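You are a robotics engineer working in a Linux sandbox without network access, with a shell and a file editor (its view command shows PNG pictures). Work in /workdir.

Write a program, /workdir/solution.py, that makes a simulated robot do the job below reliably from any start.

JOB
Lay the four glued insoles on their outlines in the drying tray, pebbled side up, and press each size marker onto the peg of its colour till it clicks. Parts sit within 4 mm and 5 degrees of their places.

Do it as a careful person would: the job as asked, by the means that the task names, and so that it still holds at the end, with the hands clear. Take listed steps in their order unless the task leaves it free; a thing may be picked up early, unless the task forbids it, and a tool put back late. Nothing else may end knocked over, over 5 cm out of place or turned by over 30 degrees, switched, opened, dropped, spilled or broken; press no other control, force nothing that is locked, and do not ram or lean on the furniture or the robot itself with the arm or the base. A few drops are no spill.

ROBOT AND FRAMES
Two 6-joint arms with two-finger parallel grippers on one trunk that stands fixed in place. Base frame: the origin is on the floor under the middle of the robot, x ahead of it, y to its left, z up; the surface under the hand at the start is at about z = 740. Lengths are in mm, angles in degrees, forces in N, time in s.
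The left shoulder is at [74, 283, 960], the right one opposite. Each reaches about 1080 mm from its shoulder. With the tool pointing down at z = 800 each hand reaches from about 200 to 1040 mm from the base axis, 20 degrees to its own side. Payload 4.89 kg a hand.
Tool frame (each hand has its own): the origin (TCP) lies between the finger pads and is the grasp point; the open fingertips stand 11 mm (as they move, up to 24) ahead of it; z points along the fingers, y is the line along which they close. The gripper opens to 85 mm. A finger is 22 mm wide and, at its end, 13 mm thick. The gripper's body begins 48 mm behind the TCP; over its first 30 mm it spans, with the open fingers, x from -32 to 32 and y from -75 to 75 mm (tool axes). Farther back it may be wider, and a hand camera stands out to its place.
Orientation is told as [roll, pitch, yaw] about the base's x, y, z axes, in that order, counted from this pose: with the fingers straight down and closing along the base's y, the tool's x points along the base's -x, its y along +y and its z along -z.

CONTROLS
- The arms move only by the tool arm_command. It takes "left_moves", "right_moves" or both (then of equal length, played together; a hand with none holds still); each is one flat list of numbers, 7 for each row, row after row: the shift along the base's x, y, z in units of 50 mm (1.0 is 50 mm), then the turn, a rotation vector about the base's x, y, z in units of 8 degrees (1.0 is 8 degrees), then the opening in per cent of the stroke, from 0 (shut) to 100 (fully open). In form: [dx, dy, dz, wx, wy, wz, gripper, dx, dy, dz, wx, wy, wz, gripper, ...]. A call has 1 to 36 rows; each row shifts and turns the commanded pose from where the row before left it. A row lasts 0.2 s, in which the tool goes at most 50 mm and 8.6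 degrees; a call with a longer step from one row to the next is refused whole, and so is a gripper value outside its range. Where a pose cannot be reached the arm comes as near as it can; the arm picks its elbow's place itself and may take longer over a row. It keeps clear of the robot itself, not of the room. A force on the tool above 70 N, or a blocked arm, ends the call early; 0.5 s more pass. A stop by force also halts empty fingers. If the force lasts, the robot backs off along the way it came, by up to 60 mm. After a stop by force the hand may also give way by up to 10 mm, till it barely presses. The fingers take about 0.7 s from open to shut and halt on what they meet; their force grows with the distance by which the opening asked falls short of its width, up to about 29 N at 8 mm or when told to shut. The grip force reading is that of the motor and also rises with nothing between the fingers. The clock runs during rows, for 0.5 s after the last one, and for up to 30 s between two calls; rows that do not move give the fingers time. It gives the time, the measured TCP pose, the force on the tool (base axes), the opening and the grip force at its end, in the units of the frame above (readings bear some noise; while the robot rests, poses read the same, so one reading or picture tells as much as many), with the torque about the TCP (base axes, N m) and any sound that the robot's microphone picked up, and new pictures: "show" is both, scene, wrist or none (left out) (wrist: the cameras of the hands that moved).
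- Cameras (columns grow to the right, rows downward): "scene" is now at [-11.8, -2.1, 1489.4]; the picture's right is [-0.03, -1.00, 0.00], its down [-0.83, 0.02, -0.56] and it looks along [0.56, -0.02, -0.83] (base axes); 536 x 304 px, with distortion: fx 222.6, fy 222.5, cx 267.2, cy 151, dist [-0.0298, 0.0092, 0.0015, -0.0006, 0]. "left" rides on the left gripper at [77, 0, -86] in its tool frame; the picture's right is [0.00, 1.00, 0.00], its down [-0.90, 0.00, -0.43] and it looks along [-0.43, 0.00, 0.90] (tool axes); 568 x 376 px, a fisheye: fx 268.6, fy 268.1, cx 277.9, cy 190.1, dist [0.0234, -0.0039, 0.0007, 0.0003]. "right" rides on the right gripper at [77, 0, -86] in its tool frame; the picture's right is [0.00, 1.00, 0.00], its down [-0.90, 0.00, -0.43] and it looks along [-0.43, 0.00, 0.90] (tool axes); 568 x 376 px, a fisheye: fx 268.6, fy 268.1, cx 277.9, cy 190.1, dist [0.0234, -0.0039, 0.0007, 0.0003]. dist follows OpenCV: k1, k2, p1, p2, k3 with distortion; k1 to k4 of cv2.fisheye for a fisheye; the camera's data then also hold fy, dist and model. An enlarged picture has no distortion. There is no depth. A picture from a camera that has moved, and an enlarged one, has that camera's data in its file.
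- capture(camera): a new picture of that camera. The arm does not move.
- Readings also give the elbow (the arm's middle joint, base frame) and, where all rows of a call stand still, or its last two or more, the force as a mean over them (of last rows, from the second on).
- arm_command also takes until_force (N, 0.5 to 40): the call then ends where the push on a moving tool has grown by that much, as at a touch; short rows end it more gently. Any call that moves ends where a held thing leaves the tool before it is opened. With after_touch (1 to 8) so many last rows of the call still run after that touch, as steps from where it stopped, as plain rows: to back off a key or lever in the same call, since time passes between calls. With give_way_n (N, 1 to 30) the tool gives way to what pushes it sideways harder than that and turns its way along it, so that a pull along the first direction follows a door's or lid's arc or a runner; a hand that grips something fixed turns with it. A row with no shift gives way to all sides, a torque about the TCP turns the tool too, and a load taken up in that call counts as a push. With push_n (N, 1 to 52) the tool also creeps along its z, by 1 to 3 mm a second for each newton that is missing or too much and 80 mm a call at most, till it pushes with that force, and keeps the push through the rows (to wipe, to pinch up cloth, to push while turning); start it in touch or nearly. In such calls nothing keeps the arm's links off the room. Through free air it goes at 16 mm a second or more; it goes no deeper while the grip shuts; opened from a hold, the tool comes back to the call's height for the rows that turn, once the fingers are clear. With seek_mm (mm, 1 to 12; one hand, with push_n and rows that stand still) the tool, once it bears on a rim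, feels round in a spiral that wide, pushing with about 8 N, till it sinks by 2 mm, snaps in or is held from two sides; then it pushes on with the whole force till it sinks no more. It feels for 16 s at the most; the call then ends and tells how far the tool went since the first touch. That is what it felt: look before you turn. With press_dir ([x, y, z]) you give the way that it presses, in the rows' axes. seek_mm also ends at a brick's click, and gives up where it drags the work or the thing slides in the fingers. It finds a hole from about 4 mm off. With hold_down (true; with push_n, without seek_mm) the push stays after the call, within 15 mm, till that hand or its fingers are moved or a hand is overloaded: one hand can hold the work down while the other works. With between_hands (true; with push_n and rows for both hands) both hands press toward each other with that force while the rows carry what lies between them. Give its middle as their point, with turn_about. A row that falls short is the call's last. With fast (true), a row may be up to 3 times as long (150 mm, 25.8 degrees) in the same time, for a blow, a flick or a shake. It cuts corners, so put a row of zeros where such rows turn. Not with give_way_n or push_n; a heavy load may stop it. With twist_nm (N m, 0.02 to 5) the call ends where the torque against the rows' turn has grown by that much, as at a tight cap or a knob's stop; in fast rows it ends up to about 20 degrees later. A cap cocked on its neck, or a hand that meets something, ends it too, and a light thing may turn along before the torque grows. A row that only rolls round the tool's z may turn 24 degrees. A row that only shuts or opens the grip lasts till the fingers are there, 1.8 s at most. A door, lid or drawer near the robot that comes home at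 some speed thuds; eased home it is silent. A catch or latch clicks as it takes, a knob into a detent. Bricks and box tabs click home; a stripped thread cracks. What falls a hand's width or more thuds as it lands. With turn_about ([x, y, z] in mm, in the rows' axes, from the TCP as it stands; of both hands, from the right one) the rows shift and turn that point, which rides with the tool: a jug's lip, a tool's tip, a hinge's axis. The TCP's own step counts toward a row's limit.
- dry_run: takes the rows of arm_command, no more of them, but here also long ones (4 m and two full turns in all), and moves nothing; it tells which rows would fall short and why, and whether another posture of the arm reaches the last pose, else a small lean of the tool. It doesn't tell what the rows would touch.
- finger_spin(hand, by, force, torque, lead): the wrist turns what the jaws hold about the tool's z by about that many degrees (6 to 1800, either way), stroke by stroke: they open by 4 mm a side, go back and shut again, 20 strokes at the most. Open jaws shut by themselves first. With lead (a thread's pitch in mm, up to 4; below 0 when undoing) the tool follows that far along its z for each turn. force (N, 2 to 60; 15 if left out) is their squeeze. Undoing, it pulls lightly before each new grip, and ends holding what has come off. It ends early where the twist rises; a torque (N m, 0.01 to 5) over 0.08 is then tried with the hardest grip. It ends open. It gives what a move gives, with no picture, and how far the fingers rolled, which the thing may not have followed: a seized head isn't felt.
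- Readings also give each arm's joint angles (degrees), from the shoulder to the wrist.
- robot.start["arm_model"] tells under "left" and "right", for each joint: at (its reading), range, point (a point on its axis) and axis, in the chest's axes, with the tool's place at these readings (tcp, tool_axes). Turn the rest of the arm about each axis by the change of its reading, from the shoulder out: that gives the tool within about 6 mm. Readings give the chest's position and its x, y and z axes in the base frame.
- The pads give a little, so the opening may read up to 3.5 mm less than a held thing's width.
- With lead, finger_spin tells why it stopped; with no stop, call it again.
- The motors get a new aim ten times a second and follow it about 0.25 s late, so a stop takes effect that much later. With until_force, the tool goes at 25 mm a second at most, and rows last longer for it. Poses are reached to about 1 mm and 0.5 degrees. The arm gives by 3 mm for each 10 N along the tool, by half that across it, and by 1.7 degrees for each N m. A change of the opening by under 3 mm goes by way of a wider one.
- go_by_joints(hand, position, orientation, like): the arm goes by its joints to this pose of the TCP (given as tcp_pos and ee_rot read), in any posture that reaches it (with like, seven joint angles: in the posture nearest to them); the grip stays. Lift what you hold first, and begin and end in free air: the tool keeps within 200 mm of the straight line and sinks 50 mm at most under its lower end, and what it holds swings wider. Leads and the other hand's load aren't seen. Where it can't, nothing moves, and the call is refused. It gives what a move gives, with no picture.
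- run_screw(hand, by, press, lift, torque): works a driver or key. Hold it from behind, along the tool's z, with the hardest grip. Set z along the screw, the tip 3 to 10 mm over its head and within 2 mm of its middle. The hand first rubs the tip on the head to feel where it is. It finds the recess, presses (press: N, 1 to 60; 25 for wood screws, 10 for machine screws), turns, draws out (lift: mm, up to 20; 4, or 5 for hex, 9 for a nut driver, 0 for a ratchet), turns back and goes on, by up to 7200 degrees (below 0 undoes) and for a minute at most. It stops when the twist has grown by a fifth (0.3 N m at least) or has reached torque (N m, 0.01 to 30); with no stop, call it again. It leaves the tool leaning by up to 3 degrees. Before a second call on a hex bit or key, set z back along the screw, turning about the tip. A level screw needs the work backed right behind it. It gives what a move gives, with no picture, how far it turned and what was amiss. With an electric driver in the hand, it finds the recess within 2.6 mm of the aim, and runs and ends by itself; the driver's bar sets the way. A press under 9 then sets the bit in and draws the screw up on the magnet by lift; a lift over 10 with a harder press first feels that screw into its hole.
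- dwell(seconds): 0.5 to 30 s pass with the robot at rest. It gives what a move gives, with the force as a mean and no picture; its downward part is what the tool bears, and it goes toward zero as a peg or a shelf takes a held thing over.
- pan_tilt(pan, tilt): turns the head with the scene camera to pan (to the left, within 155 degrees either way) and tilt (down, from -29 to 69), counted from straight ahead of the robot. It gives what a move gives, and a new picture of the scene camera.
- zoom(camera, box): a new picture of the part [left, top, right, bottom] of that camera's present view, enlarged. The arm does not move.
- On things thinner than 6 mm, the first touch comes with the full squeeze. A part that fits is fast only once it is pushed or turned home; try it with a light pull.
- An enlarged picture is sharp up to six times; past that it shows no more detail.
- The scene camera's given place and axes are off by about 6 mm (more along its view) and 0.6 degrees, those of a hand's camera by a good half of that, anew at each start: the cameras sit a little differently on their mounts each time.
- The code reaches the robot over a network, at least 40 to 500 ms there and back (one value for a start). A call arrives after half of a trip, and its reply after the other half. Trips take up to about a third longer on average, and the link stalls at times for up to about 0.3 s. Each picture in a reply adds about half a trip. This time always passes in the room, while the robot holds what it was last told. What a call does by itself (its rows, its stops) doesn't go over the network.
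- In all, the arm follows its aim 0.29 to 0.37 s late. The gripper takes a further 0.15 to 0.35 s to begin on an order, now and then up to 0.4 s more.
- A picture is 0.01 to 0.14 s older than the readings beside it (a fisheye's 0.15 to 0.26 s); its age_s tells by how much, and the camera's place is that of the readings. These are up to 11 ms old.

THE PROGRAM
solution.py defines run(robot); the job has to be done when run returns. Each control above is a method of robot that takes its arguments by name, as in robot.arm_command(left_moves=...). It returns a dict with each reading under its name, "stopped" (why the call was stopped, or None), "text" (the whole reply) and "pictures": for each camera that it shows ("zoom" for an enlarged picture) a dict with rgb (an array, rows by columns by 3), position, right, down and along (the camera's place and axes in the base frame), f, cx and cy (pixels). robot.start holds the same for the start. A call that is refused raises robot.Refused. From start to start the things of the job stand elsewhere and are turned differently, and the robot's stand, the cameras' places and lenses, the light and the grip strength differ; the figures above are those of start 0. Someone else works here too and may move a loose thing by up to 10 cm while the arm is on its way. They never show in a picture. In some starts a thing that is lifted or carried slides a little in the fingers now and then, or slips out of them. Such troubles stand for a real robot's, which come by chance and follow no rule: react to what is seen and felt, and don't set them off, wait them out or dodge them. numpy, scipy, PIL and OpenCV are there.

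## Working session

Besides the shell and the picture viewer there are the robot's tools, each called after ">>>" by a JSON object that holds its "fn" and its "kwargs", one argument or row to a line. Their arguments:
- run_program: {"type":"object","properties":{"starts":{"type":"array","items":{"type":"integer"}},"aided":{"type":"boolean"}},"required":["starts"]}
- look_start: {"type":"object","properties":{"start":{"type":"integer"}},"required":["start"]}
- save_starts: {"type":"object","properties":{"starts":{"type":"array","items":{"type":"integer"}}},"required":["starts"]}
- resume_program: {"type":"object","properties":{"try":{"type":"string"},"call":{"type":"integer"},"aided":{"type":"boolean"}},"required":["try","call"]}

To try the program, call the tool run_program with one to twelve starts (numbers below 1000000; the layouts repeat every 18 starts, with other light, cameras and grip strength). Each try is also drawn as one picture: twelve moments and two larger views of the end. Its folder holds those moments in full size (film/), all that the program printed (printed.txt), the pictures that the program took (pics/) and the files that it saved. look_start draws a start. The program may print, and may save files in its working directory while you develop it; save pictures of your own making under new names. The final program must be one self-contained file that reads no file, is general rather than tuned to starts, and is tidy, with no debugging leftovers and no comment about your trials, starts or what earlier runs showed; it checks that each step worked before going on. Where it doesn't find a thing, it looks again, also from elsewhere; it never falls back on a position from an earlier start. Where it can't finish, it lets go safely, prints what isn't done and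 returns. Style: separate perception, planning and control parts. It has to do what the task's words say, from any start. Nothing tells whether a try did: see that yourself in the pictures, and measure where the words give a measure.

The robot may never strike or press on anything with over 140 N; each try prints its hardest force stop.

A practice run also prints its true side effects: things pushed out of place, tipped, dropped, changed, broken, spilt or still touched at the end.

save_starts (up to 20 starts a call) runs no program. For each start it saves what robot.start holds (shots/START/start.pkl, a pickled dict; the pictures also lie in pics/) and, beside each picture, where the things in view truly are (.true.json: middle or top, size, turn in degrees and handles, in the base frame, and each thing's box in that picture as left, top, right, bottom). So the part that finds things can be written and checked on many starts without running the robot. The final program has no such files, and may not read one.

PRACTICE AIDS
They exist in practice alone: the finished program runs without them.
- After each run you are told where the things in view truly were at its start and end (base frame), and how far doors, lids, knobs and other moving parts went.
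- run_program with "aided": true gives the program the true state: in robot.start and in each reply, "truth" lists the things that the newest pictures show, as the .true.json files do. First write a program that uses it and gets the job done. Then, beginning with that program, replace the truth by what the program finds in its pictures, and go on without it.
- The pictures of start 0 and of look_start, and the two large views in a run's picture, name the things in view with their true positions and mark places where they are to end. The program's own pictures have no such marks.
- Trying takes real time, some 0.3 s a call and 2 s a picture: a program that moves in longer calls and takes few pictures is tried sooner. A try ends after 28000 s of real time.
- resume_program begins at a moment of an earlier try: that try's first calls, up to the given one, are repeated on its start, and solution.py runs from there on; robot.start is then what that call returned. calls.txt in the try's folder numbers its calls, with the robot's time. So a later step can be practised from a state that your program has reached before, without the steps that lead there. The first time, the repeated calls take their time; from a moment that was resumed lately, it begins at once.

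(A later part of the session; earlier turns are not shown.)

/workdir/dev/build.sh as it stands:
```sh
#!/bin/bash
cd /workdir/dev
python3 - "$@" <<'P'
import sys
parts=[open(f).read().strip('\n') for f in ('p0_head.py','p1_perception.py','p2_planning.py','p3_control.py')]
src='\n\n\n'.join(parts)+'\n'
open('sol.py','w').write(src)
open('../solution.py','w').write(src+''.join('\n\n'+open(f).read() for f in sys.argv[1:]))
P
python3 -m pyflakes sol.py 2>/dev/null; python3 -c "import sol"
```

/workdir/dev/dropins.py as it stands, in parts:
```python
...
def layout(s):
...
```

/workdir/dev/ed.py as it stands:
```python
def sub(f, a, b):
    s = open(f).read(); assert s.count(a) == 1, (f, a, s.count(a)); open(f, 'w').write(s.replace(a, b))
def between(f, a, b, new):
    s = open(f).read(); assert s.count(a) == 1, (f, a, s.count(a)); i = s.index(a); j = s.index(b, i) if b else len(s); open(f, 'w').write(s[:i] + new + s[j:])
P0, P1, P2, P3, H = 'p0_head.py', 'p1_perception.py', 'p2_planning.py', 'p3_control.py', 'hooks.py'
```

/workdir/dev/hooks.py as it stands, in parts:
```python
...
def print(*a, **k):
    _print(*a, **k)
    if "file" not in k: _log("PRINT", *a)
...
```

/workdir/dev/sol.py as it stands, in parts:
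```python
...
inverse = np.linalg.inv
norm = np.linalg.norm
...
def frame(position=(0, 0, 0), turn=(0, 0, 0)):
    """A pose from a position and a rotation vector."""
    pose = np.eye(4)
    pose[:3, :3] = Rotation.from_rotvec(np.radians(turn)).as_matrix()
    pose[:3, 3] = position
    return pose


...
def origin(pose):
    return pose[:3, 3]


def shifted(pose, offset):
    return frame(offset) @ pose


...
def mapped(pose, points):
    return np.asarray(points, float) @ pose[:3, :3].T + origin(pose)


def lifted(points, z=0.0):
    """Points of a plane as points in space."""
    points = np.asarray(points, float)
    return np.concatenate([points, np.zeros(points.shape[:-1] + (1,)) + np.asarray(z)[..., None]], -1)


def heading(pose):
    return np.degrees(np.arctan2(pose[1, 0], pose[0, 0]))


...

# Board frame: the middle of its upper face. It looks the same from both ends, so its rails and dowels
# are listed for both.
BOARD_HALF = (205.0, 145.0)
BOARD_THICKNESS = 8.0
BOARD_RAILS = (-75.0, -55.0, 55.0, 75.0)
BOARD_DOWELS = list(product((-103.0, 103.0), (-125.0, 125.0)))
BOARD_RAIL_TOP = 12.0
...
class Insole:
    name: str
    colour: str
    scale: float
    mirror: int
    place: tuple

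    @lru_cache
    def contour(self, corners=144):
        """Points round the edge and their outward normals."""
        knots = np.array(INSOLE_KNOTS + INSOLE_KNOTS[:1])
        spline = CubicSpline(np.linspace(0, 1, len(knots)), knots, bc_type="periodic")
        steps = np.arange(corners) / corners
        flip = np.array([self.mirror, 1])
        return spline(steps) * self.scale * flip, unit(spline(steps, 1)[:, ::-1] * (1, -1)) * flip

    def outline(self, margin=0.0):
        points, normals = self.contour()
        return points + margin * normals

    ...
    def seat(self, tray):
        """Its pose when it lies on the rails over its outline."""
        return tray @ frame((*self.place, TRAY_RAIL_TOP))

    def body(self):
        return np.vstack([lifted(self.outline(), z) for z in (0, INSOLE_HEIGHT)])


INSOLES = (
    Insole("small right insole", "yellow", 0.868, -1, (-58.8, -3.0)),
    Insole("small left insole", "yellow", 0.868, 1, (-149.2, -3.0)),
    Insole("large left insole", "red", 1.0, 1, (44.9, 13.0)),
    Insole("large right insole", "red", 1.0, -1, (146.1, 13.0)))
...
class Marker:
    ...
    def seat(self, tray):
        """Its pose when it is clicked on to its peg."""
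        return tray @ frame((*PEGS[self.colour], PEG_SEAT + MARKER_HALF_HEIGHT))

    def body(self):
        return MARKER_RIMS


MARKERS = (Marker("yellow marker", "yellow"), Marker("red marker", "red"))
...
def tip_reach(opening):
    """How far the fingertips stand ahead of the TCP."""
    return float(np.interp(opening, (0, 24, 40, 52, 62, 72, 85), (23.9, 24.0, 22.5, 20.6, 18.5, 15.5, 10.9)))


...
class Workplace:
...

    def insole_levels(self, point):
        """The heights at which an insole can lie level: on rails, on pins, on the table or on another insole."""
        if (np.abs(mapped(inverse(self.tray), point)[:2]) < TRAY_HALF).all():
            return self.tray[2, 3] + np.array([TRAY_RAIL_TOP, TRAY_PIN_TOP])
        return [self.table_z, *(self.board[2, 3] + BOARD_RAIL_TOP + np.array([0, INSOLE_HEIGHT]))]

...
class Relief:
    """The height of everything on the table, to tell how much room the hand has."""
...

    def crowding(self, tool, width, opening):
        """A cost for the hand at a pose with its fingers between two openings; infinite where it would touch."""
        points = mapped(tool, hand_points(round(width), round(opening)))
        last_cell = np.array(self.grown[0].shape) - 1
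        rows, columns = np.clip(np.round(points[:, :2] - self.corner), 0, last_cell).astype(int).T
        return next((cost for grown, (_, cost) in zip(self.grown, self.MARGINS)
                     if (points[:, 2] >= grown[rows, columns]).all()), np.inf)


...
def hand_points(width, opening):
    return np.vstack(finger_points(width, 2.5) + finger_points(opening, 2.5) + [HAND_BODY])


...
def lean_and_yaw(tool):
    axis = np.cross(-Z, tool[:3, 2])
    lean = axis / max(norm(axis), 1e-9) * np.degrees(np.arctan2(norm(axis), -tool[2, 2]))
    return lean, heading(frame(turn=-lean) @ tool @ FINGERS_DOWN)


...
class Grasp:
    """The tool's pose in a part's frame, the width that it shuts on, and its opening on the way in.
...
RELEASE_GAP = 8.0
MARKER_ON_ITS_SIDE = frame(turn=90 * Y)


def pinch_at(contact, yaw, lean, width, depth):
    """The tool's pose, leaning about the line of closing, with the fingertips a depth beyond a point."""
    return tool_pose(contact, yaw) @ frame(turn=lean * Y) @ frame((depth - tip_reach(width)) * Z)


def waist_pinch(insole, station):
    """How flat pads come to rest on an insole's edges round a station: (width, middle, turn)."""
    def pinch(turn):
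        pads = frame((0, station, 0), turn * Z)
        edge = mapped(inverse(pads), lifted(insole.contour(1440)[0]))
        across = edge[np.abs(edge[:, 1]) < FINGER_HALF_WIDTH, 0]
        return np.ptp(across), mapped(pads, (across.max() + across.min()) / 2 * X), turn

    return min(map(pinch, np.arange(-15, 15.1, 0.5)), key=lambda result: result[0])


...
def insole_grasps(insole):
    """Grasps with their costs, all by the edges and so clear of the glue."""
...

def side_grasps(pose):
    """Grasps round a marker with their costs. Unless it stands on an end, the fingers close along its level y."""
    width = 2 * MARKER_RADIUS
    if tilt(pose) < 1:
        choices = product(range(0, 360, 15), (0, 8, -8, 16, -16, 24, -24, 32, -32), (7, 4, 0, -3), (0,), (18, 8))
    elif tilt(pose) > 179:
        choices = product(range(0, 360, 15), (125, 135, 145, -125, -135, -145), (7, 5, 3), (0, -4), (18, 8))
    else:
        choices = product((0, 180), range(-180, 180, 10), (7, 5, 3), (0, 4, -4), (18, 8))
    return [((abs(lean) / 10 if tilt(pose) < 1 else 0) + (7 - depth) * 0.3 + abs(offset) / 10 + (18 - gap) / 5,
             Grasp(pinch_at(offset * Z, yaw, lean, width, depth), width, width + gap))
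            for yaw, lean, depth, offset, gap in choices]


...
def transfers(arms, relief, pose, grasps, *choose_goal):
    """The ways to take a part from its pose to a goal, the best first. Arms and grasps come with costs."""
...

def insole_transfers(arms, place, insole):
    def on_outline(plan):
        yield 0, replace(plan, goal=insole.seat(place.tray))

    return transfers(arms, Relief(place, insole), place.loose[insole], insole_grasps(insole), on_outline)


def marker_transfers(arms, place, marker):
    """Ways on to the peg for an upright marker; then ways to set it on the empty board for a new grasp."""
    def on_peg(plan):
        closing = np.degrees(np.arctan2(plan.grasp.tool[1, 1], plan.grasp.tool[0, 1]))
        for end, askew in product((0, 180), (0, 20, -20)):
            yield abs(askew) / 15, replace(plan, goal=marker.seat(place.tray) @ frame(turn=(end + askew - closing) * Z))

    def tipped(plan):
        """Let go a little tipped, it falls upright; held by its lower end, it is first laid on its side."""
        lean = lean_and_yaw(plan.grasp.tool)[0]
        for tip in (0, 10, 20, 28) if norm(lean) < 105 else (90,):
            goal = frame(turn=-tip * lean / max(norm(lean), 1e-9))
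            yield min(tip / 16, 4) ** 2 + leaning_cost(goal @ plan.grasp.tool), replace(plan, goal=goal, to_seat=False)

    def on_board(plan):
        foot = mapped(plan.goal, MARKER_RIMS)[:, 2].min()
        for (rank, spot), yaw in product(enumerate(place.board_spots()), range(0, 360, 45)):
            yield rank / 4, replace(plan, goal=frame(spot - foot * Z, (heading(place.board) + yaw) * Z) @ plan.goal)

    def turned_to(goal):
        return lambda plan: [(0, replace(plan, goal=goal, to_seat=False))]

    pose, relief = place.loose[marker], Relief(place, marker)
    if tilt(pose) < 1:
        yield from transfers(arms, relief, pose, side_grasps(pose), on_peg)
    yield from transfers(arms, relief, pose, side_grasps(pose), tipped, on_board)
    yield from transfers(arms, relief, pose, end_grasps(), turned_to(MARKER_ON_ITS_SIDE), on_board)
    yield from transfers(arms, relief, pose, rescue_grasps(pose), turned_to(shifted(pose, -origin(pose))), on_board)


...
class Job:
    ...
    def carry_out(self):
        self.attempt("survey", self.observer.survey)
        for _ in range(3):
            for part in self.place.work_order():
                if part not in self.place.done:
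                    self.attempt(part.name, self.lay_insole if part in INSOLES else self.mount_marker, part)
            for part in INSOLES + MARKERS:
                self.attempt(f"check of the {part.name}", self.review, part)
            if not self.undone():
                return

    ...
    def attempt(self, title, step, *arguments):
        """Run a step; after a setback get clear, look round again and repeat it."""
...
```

```bash
cd /workdir/dev; sed -n 400,620p p1_perception.py; cat t_dropi.py dropins.py drop.py drop_ins.py hooks.py
```

```text
def fit_insole(views, insole, guess, slack, reaches=(8, 4, 2.5, 2)):
    """Fit the insole's edge to one or more views. Support is the share of its visible edge that fits."""
    pose = guess
    for reach in reaches:
        misfits, visible = zip(*[edge_misfit(view, insole, pose, reach) for view in views])
        pose = refined(guess, lambda p: np.concatenate([misfit(p) for misfit in misfits]), slack, max(reach / 4, 0.5))
    support = min((np.abs(misfit(pose)) < 0.9).sum() / max(total, 50) for misfit, total in zip(misfits, visible))
    return InsoleFit(pose, min(support, 1.0))


LYING_SLACK = (15, 15, 6, 3, 5, 8)
FLAT_SLACK = (5, 5, 0, 0, 0, 4)
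PINCHED_SLACK = (1.5, 3, 0, 0, 0, 2)
SLIPPED_SLACK = (1.5, 8, 4, 8, 1.5, 4)


def lying_insole(views, insole, guess, levels):
    """An insole's pose from views from two sides; one that lies level at a known height is put there."""
    free = fit_insole(views, insole, guess, LYING_SLACK)
    level = min(levels, key=lambda z: abs(z - free.pose[2, 3]))
    if tilt(free.pose) > 4 or abs(level - free.pose[2, 3]) > 2.5:
        return free
    flat = fit_insole(views, insole, frame((*origin(free.pose)[:2], level), heading(free.pose) * Z), FLAT_SLACK, (3, 2))
    return flat if flat.support > free.support - 0.15 else free


def held_insole(view, insole, expected):
    """The pose of an insole in the fingers, where it may have slid."""
    firm = fit_insole([view], insole, expected, PINCHED_SLACK)
    if firm.support > 0.93 and is_near(firm.pose, expected, 1.5, 1):
        return firm
    slipped = fit_insole([view], insole, expected, SLIPPED_SLACK, (12, 8, 4, 2.5, 2))
    return slipped if slipped.support > firm.support - 0.02 else firm


def insole_candidates(view, insole, centre, span, wanted):
    """Level poses within span of a centre at which the insole's outline best follows the edges in a view."""
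    cell, yaws = 3.0, np.arange(0, 360, 4)
    half = int(norm(insole.outline(), axis=1).max() / cell) + 2
    steps, points = level_grid(centre, span, half, cell)
    rgb, seen = view.sample(points)
    blue = np.clip((blueness(view, rgb) - 0.08) / 0.15, 0, 1)
    slopes = [[ndimage.gaussian_filter(image, 0.9, order) for order in ((1, 0), (0, 1))]
              for image in (blue, lightness(rgb))]
    inward = np.array(slopes[0]) + 2 * np.array(slopes[1]) * ndimage.minimum_filter(blue, 3)
    inward = np.float32(inward / np.maximum(norm(inward, axis=0), 0.12) * ndimage.minimum_filter(seen, 3))

    def score(yaw):
        contour, outward = [mapped(frame(turn=yaw * Z), lifted(part))[:, :2] for part in insole.contour(288)]
        templates = np.zeros((2, 2 * half + 1, 2 * half + 1), np.float32)
        templates[(slice(None), *np.round(contour / cell + half).astype(int).T)] = -outward.T
        return sum(cv2.matchTemplate(image, template, cv2.TM_CCORR) for image, template in zip(inward, templates))

    peaks = best_peaks(np.array([score(yaw) for yaw in yaws]), yaws, int(12 / cell))
    return [frame(centre + lifted((np.array(index) - steps) * cell), yaw * Z) for yaw, *index in islice(peaks, wanted)]


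def find_insole(view, insole, centre, span, table_z):
    """Search an area for one insole by its size and handedness; gives the best fit, or None."""
    fits = [fit_insole([view], insole, shifted(pose, -INSOLE_EDGE_HEIGHT * Z), LYING_SLACK)
            for pose in insole_candidates(view, insole, np.array([*centre[:2], table_z + 29]), span, 4)]
    fits = [fit for fit in fits if -6 < fit.pose[2, 3] - table_z < 37 and tilt(fit.pose) < 25]
    return max(fits, key=lambda fit: fit.support, default=None)


def is_seated(insole, pose, tray):
    relative = inverse(insole.seat(tray)) @ pose
    highest = mapped(relative, lifted(insole.outline()))[:, 2].max()
    return norm(relative[:2, 3]) < 3 and abs(heading(relative)) < 3 and highest < 4


# ---- Markers -----------------------------------------------------------------------------------------

def without_prints(view, colour, tray, laid):
    """A view that leaves out the tray's own patches of a colour, but not the insoles laid over them."""
    patches = [circle(PEG_DISC_RADIUS + 1.5, PEGS[colour])]
    patches += [insole.outline(2.5) + insole.place for insole in INSOLES if insole.colour == colour]
    plain = np.ones_like(view.clear)
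    for patch in patches:
        fill(plain, view.cells(mapped(tray, lifted(patch))), 0)
    for insole in laid:
        fill(plain, view.cells(mapped(insole.seat(tray), lifted(insole.outline(-3), INSOLE_EDGE_HEIGHT))), 1)
    view = copy(view)
    view.clear = view.clear * plain
    return view


def marker_spots(view, colour, centre, span):
    """Marker-sized patches of a colour within span of a centre, the likeliest first."""
    cell = 2.0
    points = lifted(grid(*[np.arange(-half - 40, half + 41, cell) for half in np.broadcast_to(span, 2)])) + centre
    patch = np.float32(view.labels(points) == LABEL[colour])
    radius = norm(grid(*[np.arange(-17, 18) * cell] * 2), axis=-1)
    core, ring = [cv2.filter2D(patch, -1, np.float32(mask / mask.sum()))
                  for mask in (radius <= 14, (radius >= 26) & (radius <= 34))]
    score = ndimage.gaussian_filter(core - 1.5 * ring, 1)
    peaks = (score == ndimage.maximum_filter(score, 11)) & (score > 0.3)
    return list(points[peaks][np.argsort(-score[peaks])])


SILHOUETTE_WAYS = circle(1, corners=32)
CLEAR_OF_FINGERS = np.abs(SILHOUETTE_WAYS[:, 1]) > 0.8
TUMBLED_SLACK = (40, 40, 40, 60, 60, 0)


class MarkerSighting:
    """A marker's silhouette in an enlarged picture, as its extent in many directions.

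    Where the silhouette is cut by a part of the picture that is left out, the marker may reach farther.
    """

    def __init__(self, view, colour, near):
        self.view = view
        self.scale = view.pixel_size(near)
        labels = view.classify(cv2.GaussianBlur(view.rgb, (0, 0), 1.2))
        solid = cv2.morphologyEx(np.uint8(labels == LABEL[colour]), cv2.MORPH_CLOSE, self._disc(1.0))
        solid = np.uint8(ndimage.binary_fill_holes(solid))
        # The marker's own glow tints the edges next to it, so thin spurs are cut off.
        solid &= cv2.dilate(cv2.morphologyEx(solid, cv2.MORPH_OPEN, self._disc(3.0)), self._disc(0.8)) & view.clear
        total, pieces, stats, middles = cv2.connectedComponentsWithStats(solid)
        sized = [i for i in range(1, total) if 130 < stats[i, cv2.CC_STAT_AREA] * self.scale ** 2 < 4000]
        self.found = bool(sized)
        if self.found:
            piece = min(sized, key=lambda i: norm(middles[i] - view.project(near)))
            hull = cv2.convexHull(np.argwhere(pieces == piece)[:, ::-1].astype(np.float32))[:, 0]
            reaches = hull @ SILHOUETTE_WAYS.T
            columns, rows = hull[reaches.argmax(0)].astype(int).T
            self.extent, self.cut = reaches.max(0), cv2.erode(view.clear, self._disc(1.5))[rows, columns] == 0

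    def _disc(self, radius):
        return cv2.getStructuringElement(cv2.MORPH_ELLIPSE, (2 * int(radius / self.scale) + 1,) * 2)

    def misfit(self, pose, shape=MARKER_RIMS):
        beyond = ((self.view.project(mapped(pose, shape)) @ SILHOUETTE_WAYS.T).max(0) - self.extent) * self.scale
        return np.where(self.cut, np.minimum(beyond, 0), beyond)

    def error(self, pose):
        """How badly a pose fits. Shade may take a side off the silhouette, but little can be added to it."""
        misfit = self.misfit(pose)
        return max(np.median(np.abs(misfit)), -np.percentile(misfit, 20))

    def facing(self, pose):
        """How squarely the camera sees the pose's upper end (above zero) or its lower end (below)."""
        return unit(origin(self.view.pose) - origin(pose)) @ pose[:3, 2]

    def shows_number(self, pose):
        """Whether the end in sight bears widely spread ink, rather than the small round socket."""
        cell = 0.25
        face = grid(*[np.arange(-10, 10.1, cell)] * 2)
        rgb, _ = self.view.sample(mapped(pose, lifted(face, np.sign(self.facing(pose)) * MARKER_HALF_HEIGHT)))
        chroma, radius = self.view.chroma(cv2.GaussianBlur(rgb, (0, 0), 1)), norm(face, axis=-1)
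        body = np.median(chroma[(radius > 8) & (radius < 10)], axis=0)
        ink = face[(chroma @ body < 0.5 * body @ body) & (radius < 9)]
        return len(ink) * cell ** 2 > 30 and np.median(norm(ink - np.median(ink, axis=0), axis=1)) > 4


def marker_misfit(sightings, pose):
    return np.concatenate([sighting.misfit(pose) for sighting in sightings])


def fit_marker(sightings, guess, slack):
    """A marker's pose near a guess, and its mean error."""
    pose = refined(guess, lambda p: marker_misfit(sightings, p), slack, 0.4)
    return pose, np.mean([sighting.error(pose) for sighting in sightings])


def marker_axis(sightings, near):
    """A marker's pose from views from several sides, however it lies, but with either end up."""
    centred = origin(refined(frame(near), lambda p: marker_misfit(sightings, p), (40, 40, 40, 0, 0, 0), 5.0))
    leans = [(0, 0, 0)] + [angle * way for angle in (45, 90) for way in lifted(circle(1, corners=6))]
    fits = [fit_marker(sightings, frame(centred, lean), TUMBLED_SLACK)[0] for lean in leans]
    return min(fits, key=lambda pose: np.log1p(np.square(marker_misfit(sightings, pose) / 0.8)).sum())


def resolve_marker(sightings, pose):
    """A marker's pose with z toward its number and y level, and its error. Square views of an end count most."""
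    if sum(each.facing(pose) ** 3 * (3 if each.shows_number(pose) else -1) for each in sightings) < 0:
        pose = pose @ frame(turn=180 * X)
    pose, error = fit_marker(sightings, pose, TUMBLED_SLACK)
    for flip in (0, 180):
        if abs(tilt(pose) - flip) < 7:
            return fit_marker(sightings, frame(origin(pose), flip * Y), (5, 5, 5, 0, 0, 0))
    level = unit(np.cross(Z, pose[:3, 2]))
    return frame_of_axes(origin(pose), np.cross(level, pose[:3, 2]), level, pose[:3, 2]), error


def resting_marker(sighting, pose):
    """A marker's pose from one view, if it still rests about where and as it did; else None."""
    if not sighting.found:
        return None
    offset = shifted(pose, -origin(pose))
    pose = refined(frame(origin(pose)), lambda p: sighting.misfit(p @ offset), (3, 3, 0.3, 0, 0, 0), 0.4) @ offset
    return pose if sighting.error(pose) < 1.5 else None


def held_marker(sighting, tool, held):
    """A marker's pose in the tool's frame, where it may have slid between the pads; None if it has slid far."""
    middle, offset = tool @ frame(origin(held)), shifted(held, -origin(held))

    def misfit(pose):
        return sighting.misfit(pose @ offset)[CLEAR_OF_FINGERS]

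    overhang = -misfit(middle).min() if sighting.found else 0
    if overhang < 1.2:
        return held
    if overhang > 5:
        return None
    return inverse(tool) @ refined(middle, misfit, (3, 0, 3, 0, 5, 0), 0.4) @ offset


def shows_mounted(view, marker, tray):
    """Whether an enlarged picture shows a marker down on the disc round its peg."""
    seat = marker.seat(tray)
    shape = np.vstack([MARKER_RIMS, lifted(circle(PEG_DISC_RADIUS), -PEG_SEAT - MARKER_HALF_HEIGHT)])
    sighting = MarkerSighting(view, marker.colour, origin(seat))
    return sighting.found and np.percentile(np.abs(sighting.misfit(seat, shape)), 80) < 1.8


from dropins import *
out=pickle.load(open('drops_i.pkl','rb')); part,n=map(int,sys.argv[1:3]); only=[int(a) for a in sys.argv[3:]]
def tl(T): l,y=lean_and_yaw(T); return '(%.0f %.0f %.0f y%.0f l%.0f,%.0f)'%(*origin(T),y,*l[:2])
bad=[]; res=Counter()
for j,(s,k,P) in enumerate(out):
    if j%n!=part or (only and j not in only): continue
    st,place=layout(s); i=INSOLES[k]; place.homes={x:inverse(place.board)@place.loose[x] for x in INSOLES}
    for x in INSOLES[:k]: place.done.add(x); del place.loose[x]
    place.loose[i]=P; arms=[(0,Arm('right',st)),(3,Arm('left',st))]; t0=time.time()
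    p=next(insole_transfers(arms,place,i),None); res[k,p and p.to_seat]+=1
    if p is None: bad.append(j)
    if p is None or only: print(j,s,i.name[:8],pr(P),'tray',mapped(inverse(place.tray),origin(P))[:2].round(),'board',mapped(inverse(place.board),origin(P))[:2].round(),p and (p.arm.name,tl(p.pick),'w%.1f o%.1f'%(p.grasp.width,p.grasp.opening),origin(p.grasp.tool).round()),'%.1f'%(time.time()-t0),flush=True)
print('no plan:',len(bad),*bad,sorted(res.items(),key=str))
from lv import *
import json, mujoco
def layout(s):
    st=pickle.load(open(f'/workdir/shots/{s}/start.pkl','rb')); T={}
    for f in glob.glob(f'/workdir/shots/{s}/pics/*.true.json'):
        j=json.load(open(f))
        for t in (j if isinstance(j,list) else j['things']): T[(t['name'],tuple(np.round(t['centre'])))]=t
    g=lambda n:[t for t in T.values() if t['name']==n]
    tr=g('drying tray')[0]; bo=g('insole board')[0]
    place=Workplace(tray=frame((*tr['centre'][:2],746),tr['yaw']*Z),board=frame((*bo['centre'][:2],748),bo['yaw']*Z))
    for i in INSOLES: t=g(i.name)[0]; place.loose[i]=frame((*t['centre'][:2],760),t['yaw']*Z)
    for m,t in zip(MARKERS,g('size marker')): place.loose[m]=frame(t['centre'])
    return st,place
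def model(place,k):
    G=[];A=[]
    def q(P): x,y,z,w=Rotation.from_matrix(P[:3,:3]).as_quat(); return f'pos="{P[0,3]/1e3} {P[1,3]/1e3} {P[2,3]/1e3}" quat="{w} {x} {y} {z}"'
    def box(P,c,h,z0,z1): G.append(f'<geom type="box" size="{h[0]/1e3} {h[1]/1e3} {(z1-z0)/2e3}" {q(P@frame((*c,(z0+z1)/2)))}/>')
    def cyl(P,c,r,z0,z1): G.append(f'<geom type="cylinder" size="{r/1e3} {(z1-z0)/2e3}" {q(P@frame((*c,(z0+z1)/2)))}/>')
    B,T=place.board,place.tray
    box(B,(0,0),BOARD_HALF,-8,0)
    for y in (-75,55): box(B,(0,y),(205,5),0,12)
    for c in ((-103,-125),(103,-125)): cyl(B,c,4,0,12)
    box(T,(0,0),TRAY_HALF,-6,0)
    for s in (1,-1): box(T,(0,s*143),(205,2),0,5); box(T,(s*203,0),(2,145),0,5)
    for y in TRAY_RAILS: box(T,(0,y),(205,2),0,7)
    body=''
    for n,i in enumerate(INSOLES):
        for p in i.pins(): cyl(T,p,2.5,0,21)
        o=i.outline()[::3]; P=frame() if n==k else i.seat(T) if n<k else place.loose[i]
        for j,(a,b) in enumerate(((-130,-25),(-35,25),(15,130))):
            pts=o[(o[:,1]>a)&(o[:,1]<b)]; v=np.vstack([mapped(P,lifted(pts,z)) for z in (0,8)])/1e3
            A.append(f'<mesh name="m{n}{j}" vertex="{" ".join(map(str,v.ravel()))}"/>'); g=f'<geom type="mesh" mesh="m{n}{j}" density="250"/>'
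            if n==k: body+=g
            else: G.append(g)
    for p in PEGS.values(): cyl(T,p,9,0,6); cyl(T,p,3,0,20)
    return mujoco.MjModel.from_xml_string(f'<mujoco><option timestep="0.001" cone="elliptic"/><default><geom friction="0.7 0.002 0.0004" solref="0.004 0.8"/></default><asset>{"".join(A)}</asset><worldbody><geom type="plane" size="2 2 .1" pos="0 0 .74"/>{"".join(G)}<body><freejoint/>{body}</body></worldbody></mujoco>')
if __name__=='__main__':
    rng=np.random.default_rng(0); out=[]
    for s in range(18):
        st,place=layout(s)
        for k,i in enumerate(INSOLES):
            m=model(place,k); d=mujoco.MjData(m); a,b=at_height(place.loose[i],800),at_height(i.seat(place.tray),800); L=norm(origin(b-a))
            for _ in range(6):
                P=blended(a,b,min(rng.uniform(20,300)/L,1)); mujoco.mj_resetData(m,d)
                d.qpos[:]=(*origin(P)/1e3,*np.roll(Rotation.from_matrix(P[:3,:3]).as_quat(),1)); d.qvel[:]=(*(unit(origin(b-a))*rng.uniform(0,120)+rng.normal(0,20,3))/1e3,*rng.normal(0,1,3)); mujoco.mj_step(m,d,1500)
                P=frame(d.qpos[:3]*1e3); P[:3,:3]=Rotation.from_quat(np.roll(d.qpos[3:],-1)).as_matrix(); out.append((s,k,P))
    pickle.dump(out,open('drops_i.pkl','wb'))
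    print(len(out),np.histogram([tilt(P) for *_,P in out],[0,2,7,12,18,25,35,60,181])[0])
# ---- drop markers on purpose ----
ATTEMPTS = 9
_rng = np.random.default_rng(); _drops = Counter(); _press = Job.press_on_peg
def _press2(self, load, marker, spin):
    if _drops[marker] >= 2: return _press(self, load, marker, spin)
    _drops[marker] += 1; place, hand = self.place, load.hand
    side = np.sign(mapped(inverse(place.tray), origin(place.board))[0]); px = PEGS[marker.colour][0]
    x = _rng.choice([px + _rng.normal(0, 20), _rng.uniform(0, 1) * (side * 240 - px) + px, side * _rng.uniform(190, 240)], p=[.75, .15, .1])
    p = mapped(place.tray, (x, MARKER_LANE + _rng.normal(0, 5), 0)); p[2] = 797
    load.carry(frame(p) @ shifted(load.pose, -origin(load.pose)), CARRY_STEP)
    for _ in range(20):
        turn = _rng.uniform(10, 42) * unit(lifted(_rng.normal(size=2)))
        goal = frame(p, turn) @ shifted(load.pose, -origin(load.pose)); tool = goal @ inverse(load.held)
        if np.isfinite(hand.arm.strain(tool) + Relief(place, marker).crowding(tool, 24, 44)) and hand.can_follow([tool]): load.carry(goal, CARRY_STEP); break
    hand.asked_opening = 44; hand.play([shifted(hand.commanded, k * lifted(mapped(frame(turn=heading(place.tray) * Z), -side * 10 * X)[:2])) for k in (0, 0.3, 0.6, 1, 1)])
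    raise Setback("DROPPED at %.0f" % x)
Job.press_on_peg = _press2
# ---- drop insoles on purpose ----
_carry = Load.carry; _idrops = Counter()
def _carry2(self, goal, step):
    key = round(goal[0, 3] / 40), round(goal[1, 3] / 40)
    if self.grasp.width > 38 and step == CARRY_STEP and not _idrops[key]:
        _idrops[key] += 1; u = _rng.uniform(0.35, 0.95); start = self.pose; L = norm(origin(goal) - origin(start))
        _carry(self, blended(start, goal, u), step)
        hand = self.hand; hand.asked_opening = self.grasp.width + 14; way = unit(origin(goal) - origin(start))
        hand.play([shifted(hand.commanded, k * way) for k in (0, 3, 6, 10, 10)])
        raise Setback("DROPPED at %s" % origin(self.pose).round())
    return _carry(self, goal, step)
Load.carry = _carry2
# ---- development hooks ----
import pickle as _pk, time as _time, traceback as _tb
np.set_printoptions(precision=1, suppress=True, linewidth=220)
_LOG = open("log.txt", "w"); _STATE = dict(truth=None, n=0, t=0, views=[], job=None)
def _log(*a): print(f"[{_STATE['n']}|{_STATE['t']:.0f}]", *a, file=_LOG, flush=True)
def _pr(T): return "None" if T is None else "(%.1f %.1f %.1f | %.1f t%.1f)" % (*origin(T), heading(T), tilt(T))
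def _tool(T):
    l, y = lean_and_yaw(T); return "(%.1f %.1f %.1f | y%.1f l%.1f,%.1f)" % (*origin(T), y, *l[:2])
def _truth(name, near=None):
    t = _STATE["truth"] or []
    t = [x for x in t if x["name"] == ("size marker" if "marker" in name else name)]
    if near is not None: t = sorted(t, key=lambda x: norm(np.array(x["centre"]) - near))[:1]
    return " ".join("true%s y%s t%s z%s" % (x["centre"], x["yaw"], x["tilt"], x["foot_top_z"]) for x in t)
class _Proxy:
    def __init__(s, r): s._r = r; s.start = r.start; s.Refused = r.Refused
    def __getattr__(s, k):
        f = getattr(s._r, k)
        def g(**kw):
            t0 = _time.time(); r = f(**kw); c = _STATE.setdefault("time", {}).setdefault(k, [0, 0]); c[0] += 1; c[1] = round(c[1] + _time.time() - t0, 1); _STATE["n"] += 1; _STATE["t"] = r.get("t", _STATE["t"])
            if r.get("pictures") and "truth" in r: _STATE["truth"] = r["truth"]
            if r.get("heard"): _log("HEARD", r["heard"])
            if k == "dry_run" and "fall short" in r["text"]: _log("dry:", r["text"][:260].replace("\n", " "))
            if r.get("stopped") and "as much as was asked" not in r["stopped"]: _log("STOP", r["stopped"])
            if "seek_mm" in kw: _log("SEEK", r["text"].split("\n")[-3:])
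            return r
        return g
def _wrap(owner, name, after):
    f = owner[name] if isinstance(owner, dict) else getattr(owner, name)
    def g(*a, **k):
        r = f(*a, **k)
        try: after(r, *a, **k)
        except Exception: _log("hook error", _tb.format_exc())
        return r
    owner.__setitem__(name, g) if isinstance(owner, dict) else setattr(owner, name, g)
_G = globals()
def _vi(v): return getattr(v, "num", None)
def _keep(v, h=None, *a):
    v.num = _STATE["n"]
    _STATE["views"].append(dict(n=v.num, pic=v.picture, mount=inverse(v.stated) @ v.pose, cast=v.cast, tool=h and h.pose, opening=h and h.read("opening"), truth=_STATE["truth"], hand=h and h.name))
_wrap(Hand, "look", _keep); _wrap(Hand, "look_closely", _keep)
_wrap(Observer, "search", lambda r, o, v, a, p: (_keep(v) if not hasattr(v, "num") else None, _log("search", _vi(v), p.name, r and _pr(o.place.loose[p]))))
_wrap(Hand, "move", lambda r, h, g, *a, **k: _log("  move", h.name, _tool(g), "err", origin(h.pose) - origin(g), turn_between(g, h.pose)))
_wrap(Hand, "feel", lambda r, h, g, f: _log("  feel", _tool(g), "stopped" if r else "free", "at", origin(h.pose) - origin(g), "F", h.read("wrist_force"), "T", h.read("wrist_torque") * 100))
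_wrap(Hand, "set_opening", lambda r, h, o: _log("  grip", round(o, 1), h.read("opening"), h.read("grip_force")))
_wrap(_G, "find_tray", lambda r, v, laid, l: _log(" tray", _vi(v), r and (_pr(r[0]), len(r[1].dots), np.sort([agreement(v, tray_pattern(laid), r[0] @ frame(lifted(s) * 12)) for s in product((-1, 0, 1), repeat=2)])[:-3:-1] * 100)))
_wrap(_G, "find_board", lambda r, v, l: _log(" board", _vi(v), _pr(r)))
_wrap(_G, "find_tray_and_board", lambda r, v, *a: _log("furniture", r and [_pr(x) for x in r], v.cast * 100))
_wrap(_G, "solve_mount", lambda r, s, t: _log("mount", len(s), origin(r[0]), turn_between(frame(), r[0]) * 10, _pr(r[1]), round(r[2], 2), s[-1].view.cast * 100, _truth("drying tray")))
_wrap(_G, "find_insole", lambda r, v, i, *a: _log(" find", i.name, r and (_pr(r.pose), round(r.support, 2))))
_wrap(_G, "fit_insole", lambda r, vs, i, g, sl, *a: _vi(vs[0]) and _log("   fit", [_vi(v) for v in vs], sl, _pr(r.pose), round(r.support, 2)))
_wrap(_G, "lying_insole", lambda r, vs, i, *a: _log(" lying", i.name, _pr(r.pose), round(r.support, 2), _truth(i.name)))
_wrap(_G, "held_insole", lambda r, v, i, e: _log(" held", _pr(r.pose), round(r.support, 2), "expected", _pr(e), _truth(i.name)))
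_wrap(_G, "is_seated", lambda r, i, p, t: _log(" seated", r, _pr(inverse(i.seat(t)) @ p)))
_wrap(_G, "resolve_marker", lambda r, s, n: _log(" marker", [_vi(x.view) for x in s], _pr(r[0]), r[0][:3, 2], round(r[1], 2), [(float(round(x.facing(r[0]), 2)), int(x.shows_number(r[0]))) for x in s], _truth("marker", origin(n))))
_wrap(_G, "resting_marker", lambda r, s, g: _log(" marker again", _vi(s.view), _pr(r), r is not None and round(s.error(r), 2), _truth("marker", origin(g))))
def _mounted(r, v, m, t):
    seat = m.seat(t); s = MarkerSighting(v, m.colour, origin(seat))
    shape = np.vstack([MARKER_RIMS, lifted(circle(PEG_DISC_RADIUS), -17)])
    _log(" mounted", _vi(v), r, s.found and np.percentile(np.abs(s.misfit(seat, shape)), [50, 85, 100]), _pr(seat), _truth("marker", origin(seat)))
_wrap(_G, "shows_mounted", _mounted)
_wrap(_G, "held_marker", lambda r, s, t, e: _log(" in fingers", _vi(s.view), s.found and s.misfit(t @ e)[CLEAR_OF_FINGERS], r is not None and _pr(t @ r), "expected", _pr(t @ e), _truth("marker", origin(t @ e))))
_wrap(Job, "choose", lambda r, j, p, part: _log("PLAN", part.name, r[0].name, _tool(r[1].pick), "->", _tool(r[1].place), "w%.1f o%.1f" % (r[1].grasp.width, r[1].grasp.opening), r[1].to_seat))
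_print = print
def print(*a, **k):
    _print(*a, **k)
    if "file" not in k: _log("PRINT", *a)
_run = run
def run(robot):
    t0 = _time.time()
    try: _run(_Proxy(robot))
    finally:
        for v in _STATE["views"]: v["pic"] = dict(v["pic"], rgb=cv2.imencode(".png", v["pic"]["rgb"])[1])
        _pk.dump(_STATE["views"], open("views.pkl", "wb")); print("calls", _STATE["n"], "real", round(_time.time() - t0), "sim", _STATE["t"], _STATE["time"], "cpu", round(_time.process_time()))
```

```bash
cd /workdir/dev; cat ed.py; mkdir -p bak5; cp p?_*.py bak5/; cat > /tmp/chk.py <<'E'
import sys; sys.path.insert(0,'/workdir/dev')
from dropins import *
for s in range(18):
    st,place=layout(s)
    print(s,[ (tuple(int(v) for v in origin(inverse(place.board)@place.loose[i])[:2].round()), round(heading(inverse(place.board)@place.loose[i]))) for i in INSOLES],[tuple(int(v) for v in origin(inverse(place.board)@place.loose[i])[:2].round()) for i in MARKERS])
E
python3 /tmp/chk.py
```

```text
def sub(f, a, b):
    s = open(f).read(); assert s.count(a) == 1, (f, a, s.count(a)); open(f, 'w').write(s.replace(a, b))
def between(f, a, b, new):
    s = open(f).read(); assert s.count(a) == 1, (f, a, s.count(a)); i = s.index(a); j = s.index(b, i) if b else len(s); open(f, 'w').write(s[:i] + new + s[j:])
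P0, P1, P2, P3, H = 'p0_head.py', 'p1_perception.py', 'p2_planning.py', 'p3_control.py', 'hooks.py'
0 [((155, 20), -1), ((-49, 12), -2), ((53, 16), 2), ((-155, 16), 1)] [(142, -176), (-40, -133)]
1 [((155, 20), -1), ((-49, 12), -2), ((53, 16), 2), ((-155, 16), 1)] [(204, -157), (-11, -163)]
2 [((155, 20), -1), ((-49, 12), -2), ((53, 16), 2), ((-155, 16), 1)] [(84, -161), (-176, -144)]
3 [((155, 20), -1), ((-49, 12), -2), ((53, 16), 2), ((-155, 16), 1)] [(113, -157), (-159, -137)]
4 [((155, 20), -1), ((-49, 12), -2), ((53, 16), 2), ((-155, 16), 1)] [(46, -178), (150, -143)]
5 [((155, 20), -1), ((-49, 12), -2), ((53, 16), 2), ((-155, 16), 1)] [(113, -176), (-69, -173)]
6 [((155, 20), -1), ((-49, 12), -2), ((53, 16), 2), ((-155, 16), 1)] [(82, -173), (179, -163)]
7 [((155, 20), -1), ((-49, 12), -2), ((53, 16), 2), ((-155, 16), 1)] [(103, -178), (164, -114)]
8 [((156, 21), -1), ((-49, 12), -2), ((53, 16), 2), ((-155, 16), 1)] [(-80, -129), (-126, -164)]
9 [((155, 20), -1), ((-49, 12), -2), ((53, 16), 2), ((-155, 16), 1)] [(-179, -170), (-45, -129)]
10 [((156, 19), -1), ((-50, 13), -2), ((53, 16), 1), ((-154, 17), 1)] [(86, -194), (-179, -138)]
11 [((155, 20), -1), ((-49, 12), -2), ((53, 16), 1), ((-155, 16), 1)] [(-141, -160), (12, -173)]
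12 [((155, 20), -1), ((-49, 12), -2), ((53, 16), 2), ((-155, 16), 1)] [(41, -164), (147, -137)]
13 [((155, 20), -1), ((-49, 12), -2), ((53, 16), 2), ((-155, 16), 1)] [(147, -127), (68, -172)]
14 [((155, 20), -1), ((-49, 12), -2), ((53, 16), 1), ((-155, 16), 1)] [(231, -96), (-98, -158)]
15 [((155, 19), -1), ((-49, 12), -2), ((53, 15), 1), ((-155, 17), 1)] [(177, -128), (-155, -169)]
16 [((155, 20), -1), ((-49, 12), -2), ((53, 16), 2), ((-155, 16), 1)] [(158, -174), (-38, -155)]
17 [((155, 20), -1), ((-49, 12), -2), ((53, 16), 2), ((-155, 16), 1)] [(37, -168), (-21, -176)]
```

```bash
cd /workdir/dev; cat > e_ins.py <<'E'
from ed import *
sub(P0,'''# Board frame: the middle of its upper face. It looks the same from both ends, so its rails and dowels
# are listed for both.
''','''# Board frame: the middle of its upper face, y toward the toes of the insoles on it.
''')
sub(P0,'''BOARD_RAILS = (-75.0, -55.0, 55.0, 75.0)
BOARD_DOWELS = list(product((-103.0, 103.0), (-125.0, 125.0)))''','''BOARD_RAILS = (-75.0, 55.0)
BOARD_DOWELS = ((-103.0, -125.0), (103.0, -125.0))''')
sub(P2,'''    def insole_levels(self, point):''','''    def orient_board(self):
        """The board's outline is the same from both ends; the insoles on it tell which end is which."""
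        toes = sum(self.loose[insole][:3, 1] @ self.board[:3, 1] for insole in INSOLES if insole in self.loose)
        self.board = self.board @ frame(turn=180 * Z * (toes < 0))

    def insole_levels(self, point):''')
between(P2,'    def crowding(self, tool, width, opening):','@lru_cache\ndef hand_points','''    def nearness(self, points):
        """A cost for how near points come to anything; infinite where they would touch."""
        last_cell = np.array(self.grown[0].shape) - 1
        rows, columns = np.clip(np.round(points[:, :2] - self.corner), 0, last_cell).astype(int).T
        return next((cost for grown, (_, cost) in zip(self.grown, self.MARGINS)
                     if (points[:, 2] >= grown[rows, columns]).all()), np.inf)

    def crowding(self, tool, width, opening):
        """That cost for the hand at a pose, with its fingers between two openings."""
        return self.nearness(mapped(tool, hand_points(round(width), round(opening))))


''')
sub(P2,'def waist_pinch(insole, station):','@lru_cache\ndef waist_pinch(insole, station):')
between(P2,'@lru_cache\ndef insole_grasps','def side_grasps','''def insole_grasps(insole, stations, rolls, gaps):
    """Grasps with their costs, all by the edges and so clear of the glue. A roll takes one finger deeper."""
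    grasps = []
    for station, roll, gap in product(stations, rolls, gaps):
        width, middle, turn = waist_pinch(insole, station * insole.scale)
        fingertip = frame((0, -np.copysign(width / 2, roll), tip_reach(width)))
        rolled = fingertip @ frame(turn=roll * X) @ inverse(fingertip)
        for yaw, lean, depth in product((90, -90), (0, 8, -8, 15, -15), (3, 1.5, 0, -2, -3.5)):
            cost = abs(station + 31) / 12 + (yaw < 0) / 2 + abs(lean) / 10 + (3 - depth) * 0.6 + (16 - gap) / 4
            tool = pinch_at(middle, yaw + turn, lean, width, depth) @ rolled
            grasps.append((cost + abs(roll) / 8, Grasp(tool, width, width + gap)))
    return grasps


''')
between(P2,'def insole_transfers','def marker_transfers','''def insole_transfers(arms, place, insole):
    """Ways on to the outline; then, for an insole that has fallen badly, ways back to the board's rails."""
    def on_outline(plan):
        yield 0, replace(plan, goal=insole.seat(place.tray))

    def on_rails(plan):
        roll = frame(turn=lean_and_yaw(plan.grasp.tool)[0][1] * -Y)
        rolled = shifted(roll, -mapped(roll, insole.body())[:, 2].min() * Z)
        return ((cost, replace(plan, goal=berth @ rolled, to_seat=False)) for cost, berth in berths)

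    pose, relief = place.loose[insole], Relief(place, insole)
    yield from transfers(arms, relief, pose, insole_grasps(insole, WAIST_STATIONS, (0,), (16, 8)), on_outline)
    berths = insole_berths(place, relief, insole)
    rescue = insole_grasps(insole, WAIST_STATIONS + FAR_STATIONS, (0, 12, -12, 24, -24), (16, 8, 5))
    yield from transfers(arms, relief, pose, rescue, on_rails)


def insole_berths(place, relief, insole):
    """The roomiest poses for an insole on the board's rails, with their costs."""
    berths = [place.board @ frame((x, 15, BOARD_RAIL_TOP)) for x in range(-160, 161, 5)]
    rings = [lifted(insole.outline(margin), 4) for margin in (0, 4, 8)]
    costs = [sum(min(relief.nearness(mapped(berth, ring)), limit) for ring, limit in zip(rings, (np.inf, 6, 6))) / 3
             + norm(origin(berth - place.loose[insole])) / 300 for berth in berths]
    return sorted(zip(costs, berths), key=lambda pair: pair[0])[:8]


''')
sub(P2,'''MARKER_ON_ITS_SIDE = frame(turn=90 * Y)
''','''MARKER_ON_ITS_SIDE = frame(turn=90 * Y)
# Places along an insole at which it can be pinched.
WAIST_STATIONS, FAR_STATIONS = (-31, -21, -43, -55, -67), (-10, 0, -78, -88)
''')
sub(P3,'''        self.attempt("survey", self.observer.survey)
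''','''        self.attempt("survey", self.observer.survey)
        self.place.orient_board()
''')
E
python3 e_ins.py; ./build.sh; sed -i 's/; place.homes=.*//' t_dropi.py; (time python3 t_dropi.py 0 2 > d0.txt 2>&1 &  time python3 t_dropi.py 1 2 > d1.txt 2>&1; wait); cat d0.txt d1.txt
```

```text
86 3 large le (481.4 -129.2 758.7 | -80.4 t7.8) tray [-219.   12.] board [214.  16.] None 9.0
322 13 small le (563.7 -56.9 760.8 | -95.0 t39.0) tray [-198.   -1.] board [242.  -1.] None 6.6
398 16 large le (441.5 -158.5 759.8 | -93.8 t29.3) tray [-193.   16.] board [244.  27.] None 6.5
no plan: 3 86 322 398 [((0, False), 3), ((0, True), 51), ((1, False), 1), ((1, None), 1), ((1, True), 52), ((2, None), 2), ((2, True), 52), ((3, True), 54)]
137 5 large le (570.3 -29.2 758.2 | -85.2 t11.4) tray [-221.   36.] board [214.   5.] None 8.1
251 10 small le (527.3 -42.1 760.0 | -90.2 t0.0) tray [-313.   12.] board [125. -12.] None 8.1
253 10 large le (544.1 -131.9 758.5 | -78.7 t8.7) tray [-223.   29.] board [215.   2.] None 8.0
359 14 large ri (522.3 -65.7 748.0 | 175.1 t0.0) tray [391. -12.] board [101.   7.] None 6.8
no plan: 4 137 251 253 359 [((0, False), 1), ((0, True), 53), ((1, False), 1), ((1, None), 1), ((1, True), 52), ((2, None), 2), ((2, True), 52), ((3, None), 1), ((3, True), 53)]
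real	1m26.074s
user	1m21.147s
sys	0m3.263s

real	1m30.882s
user	1m25.835s
sys	0m3.173s
```

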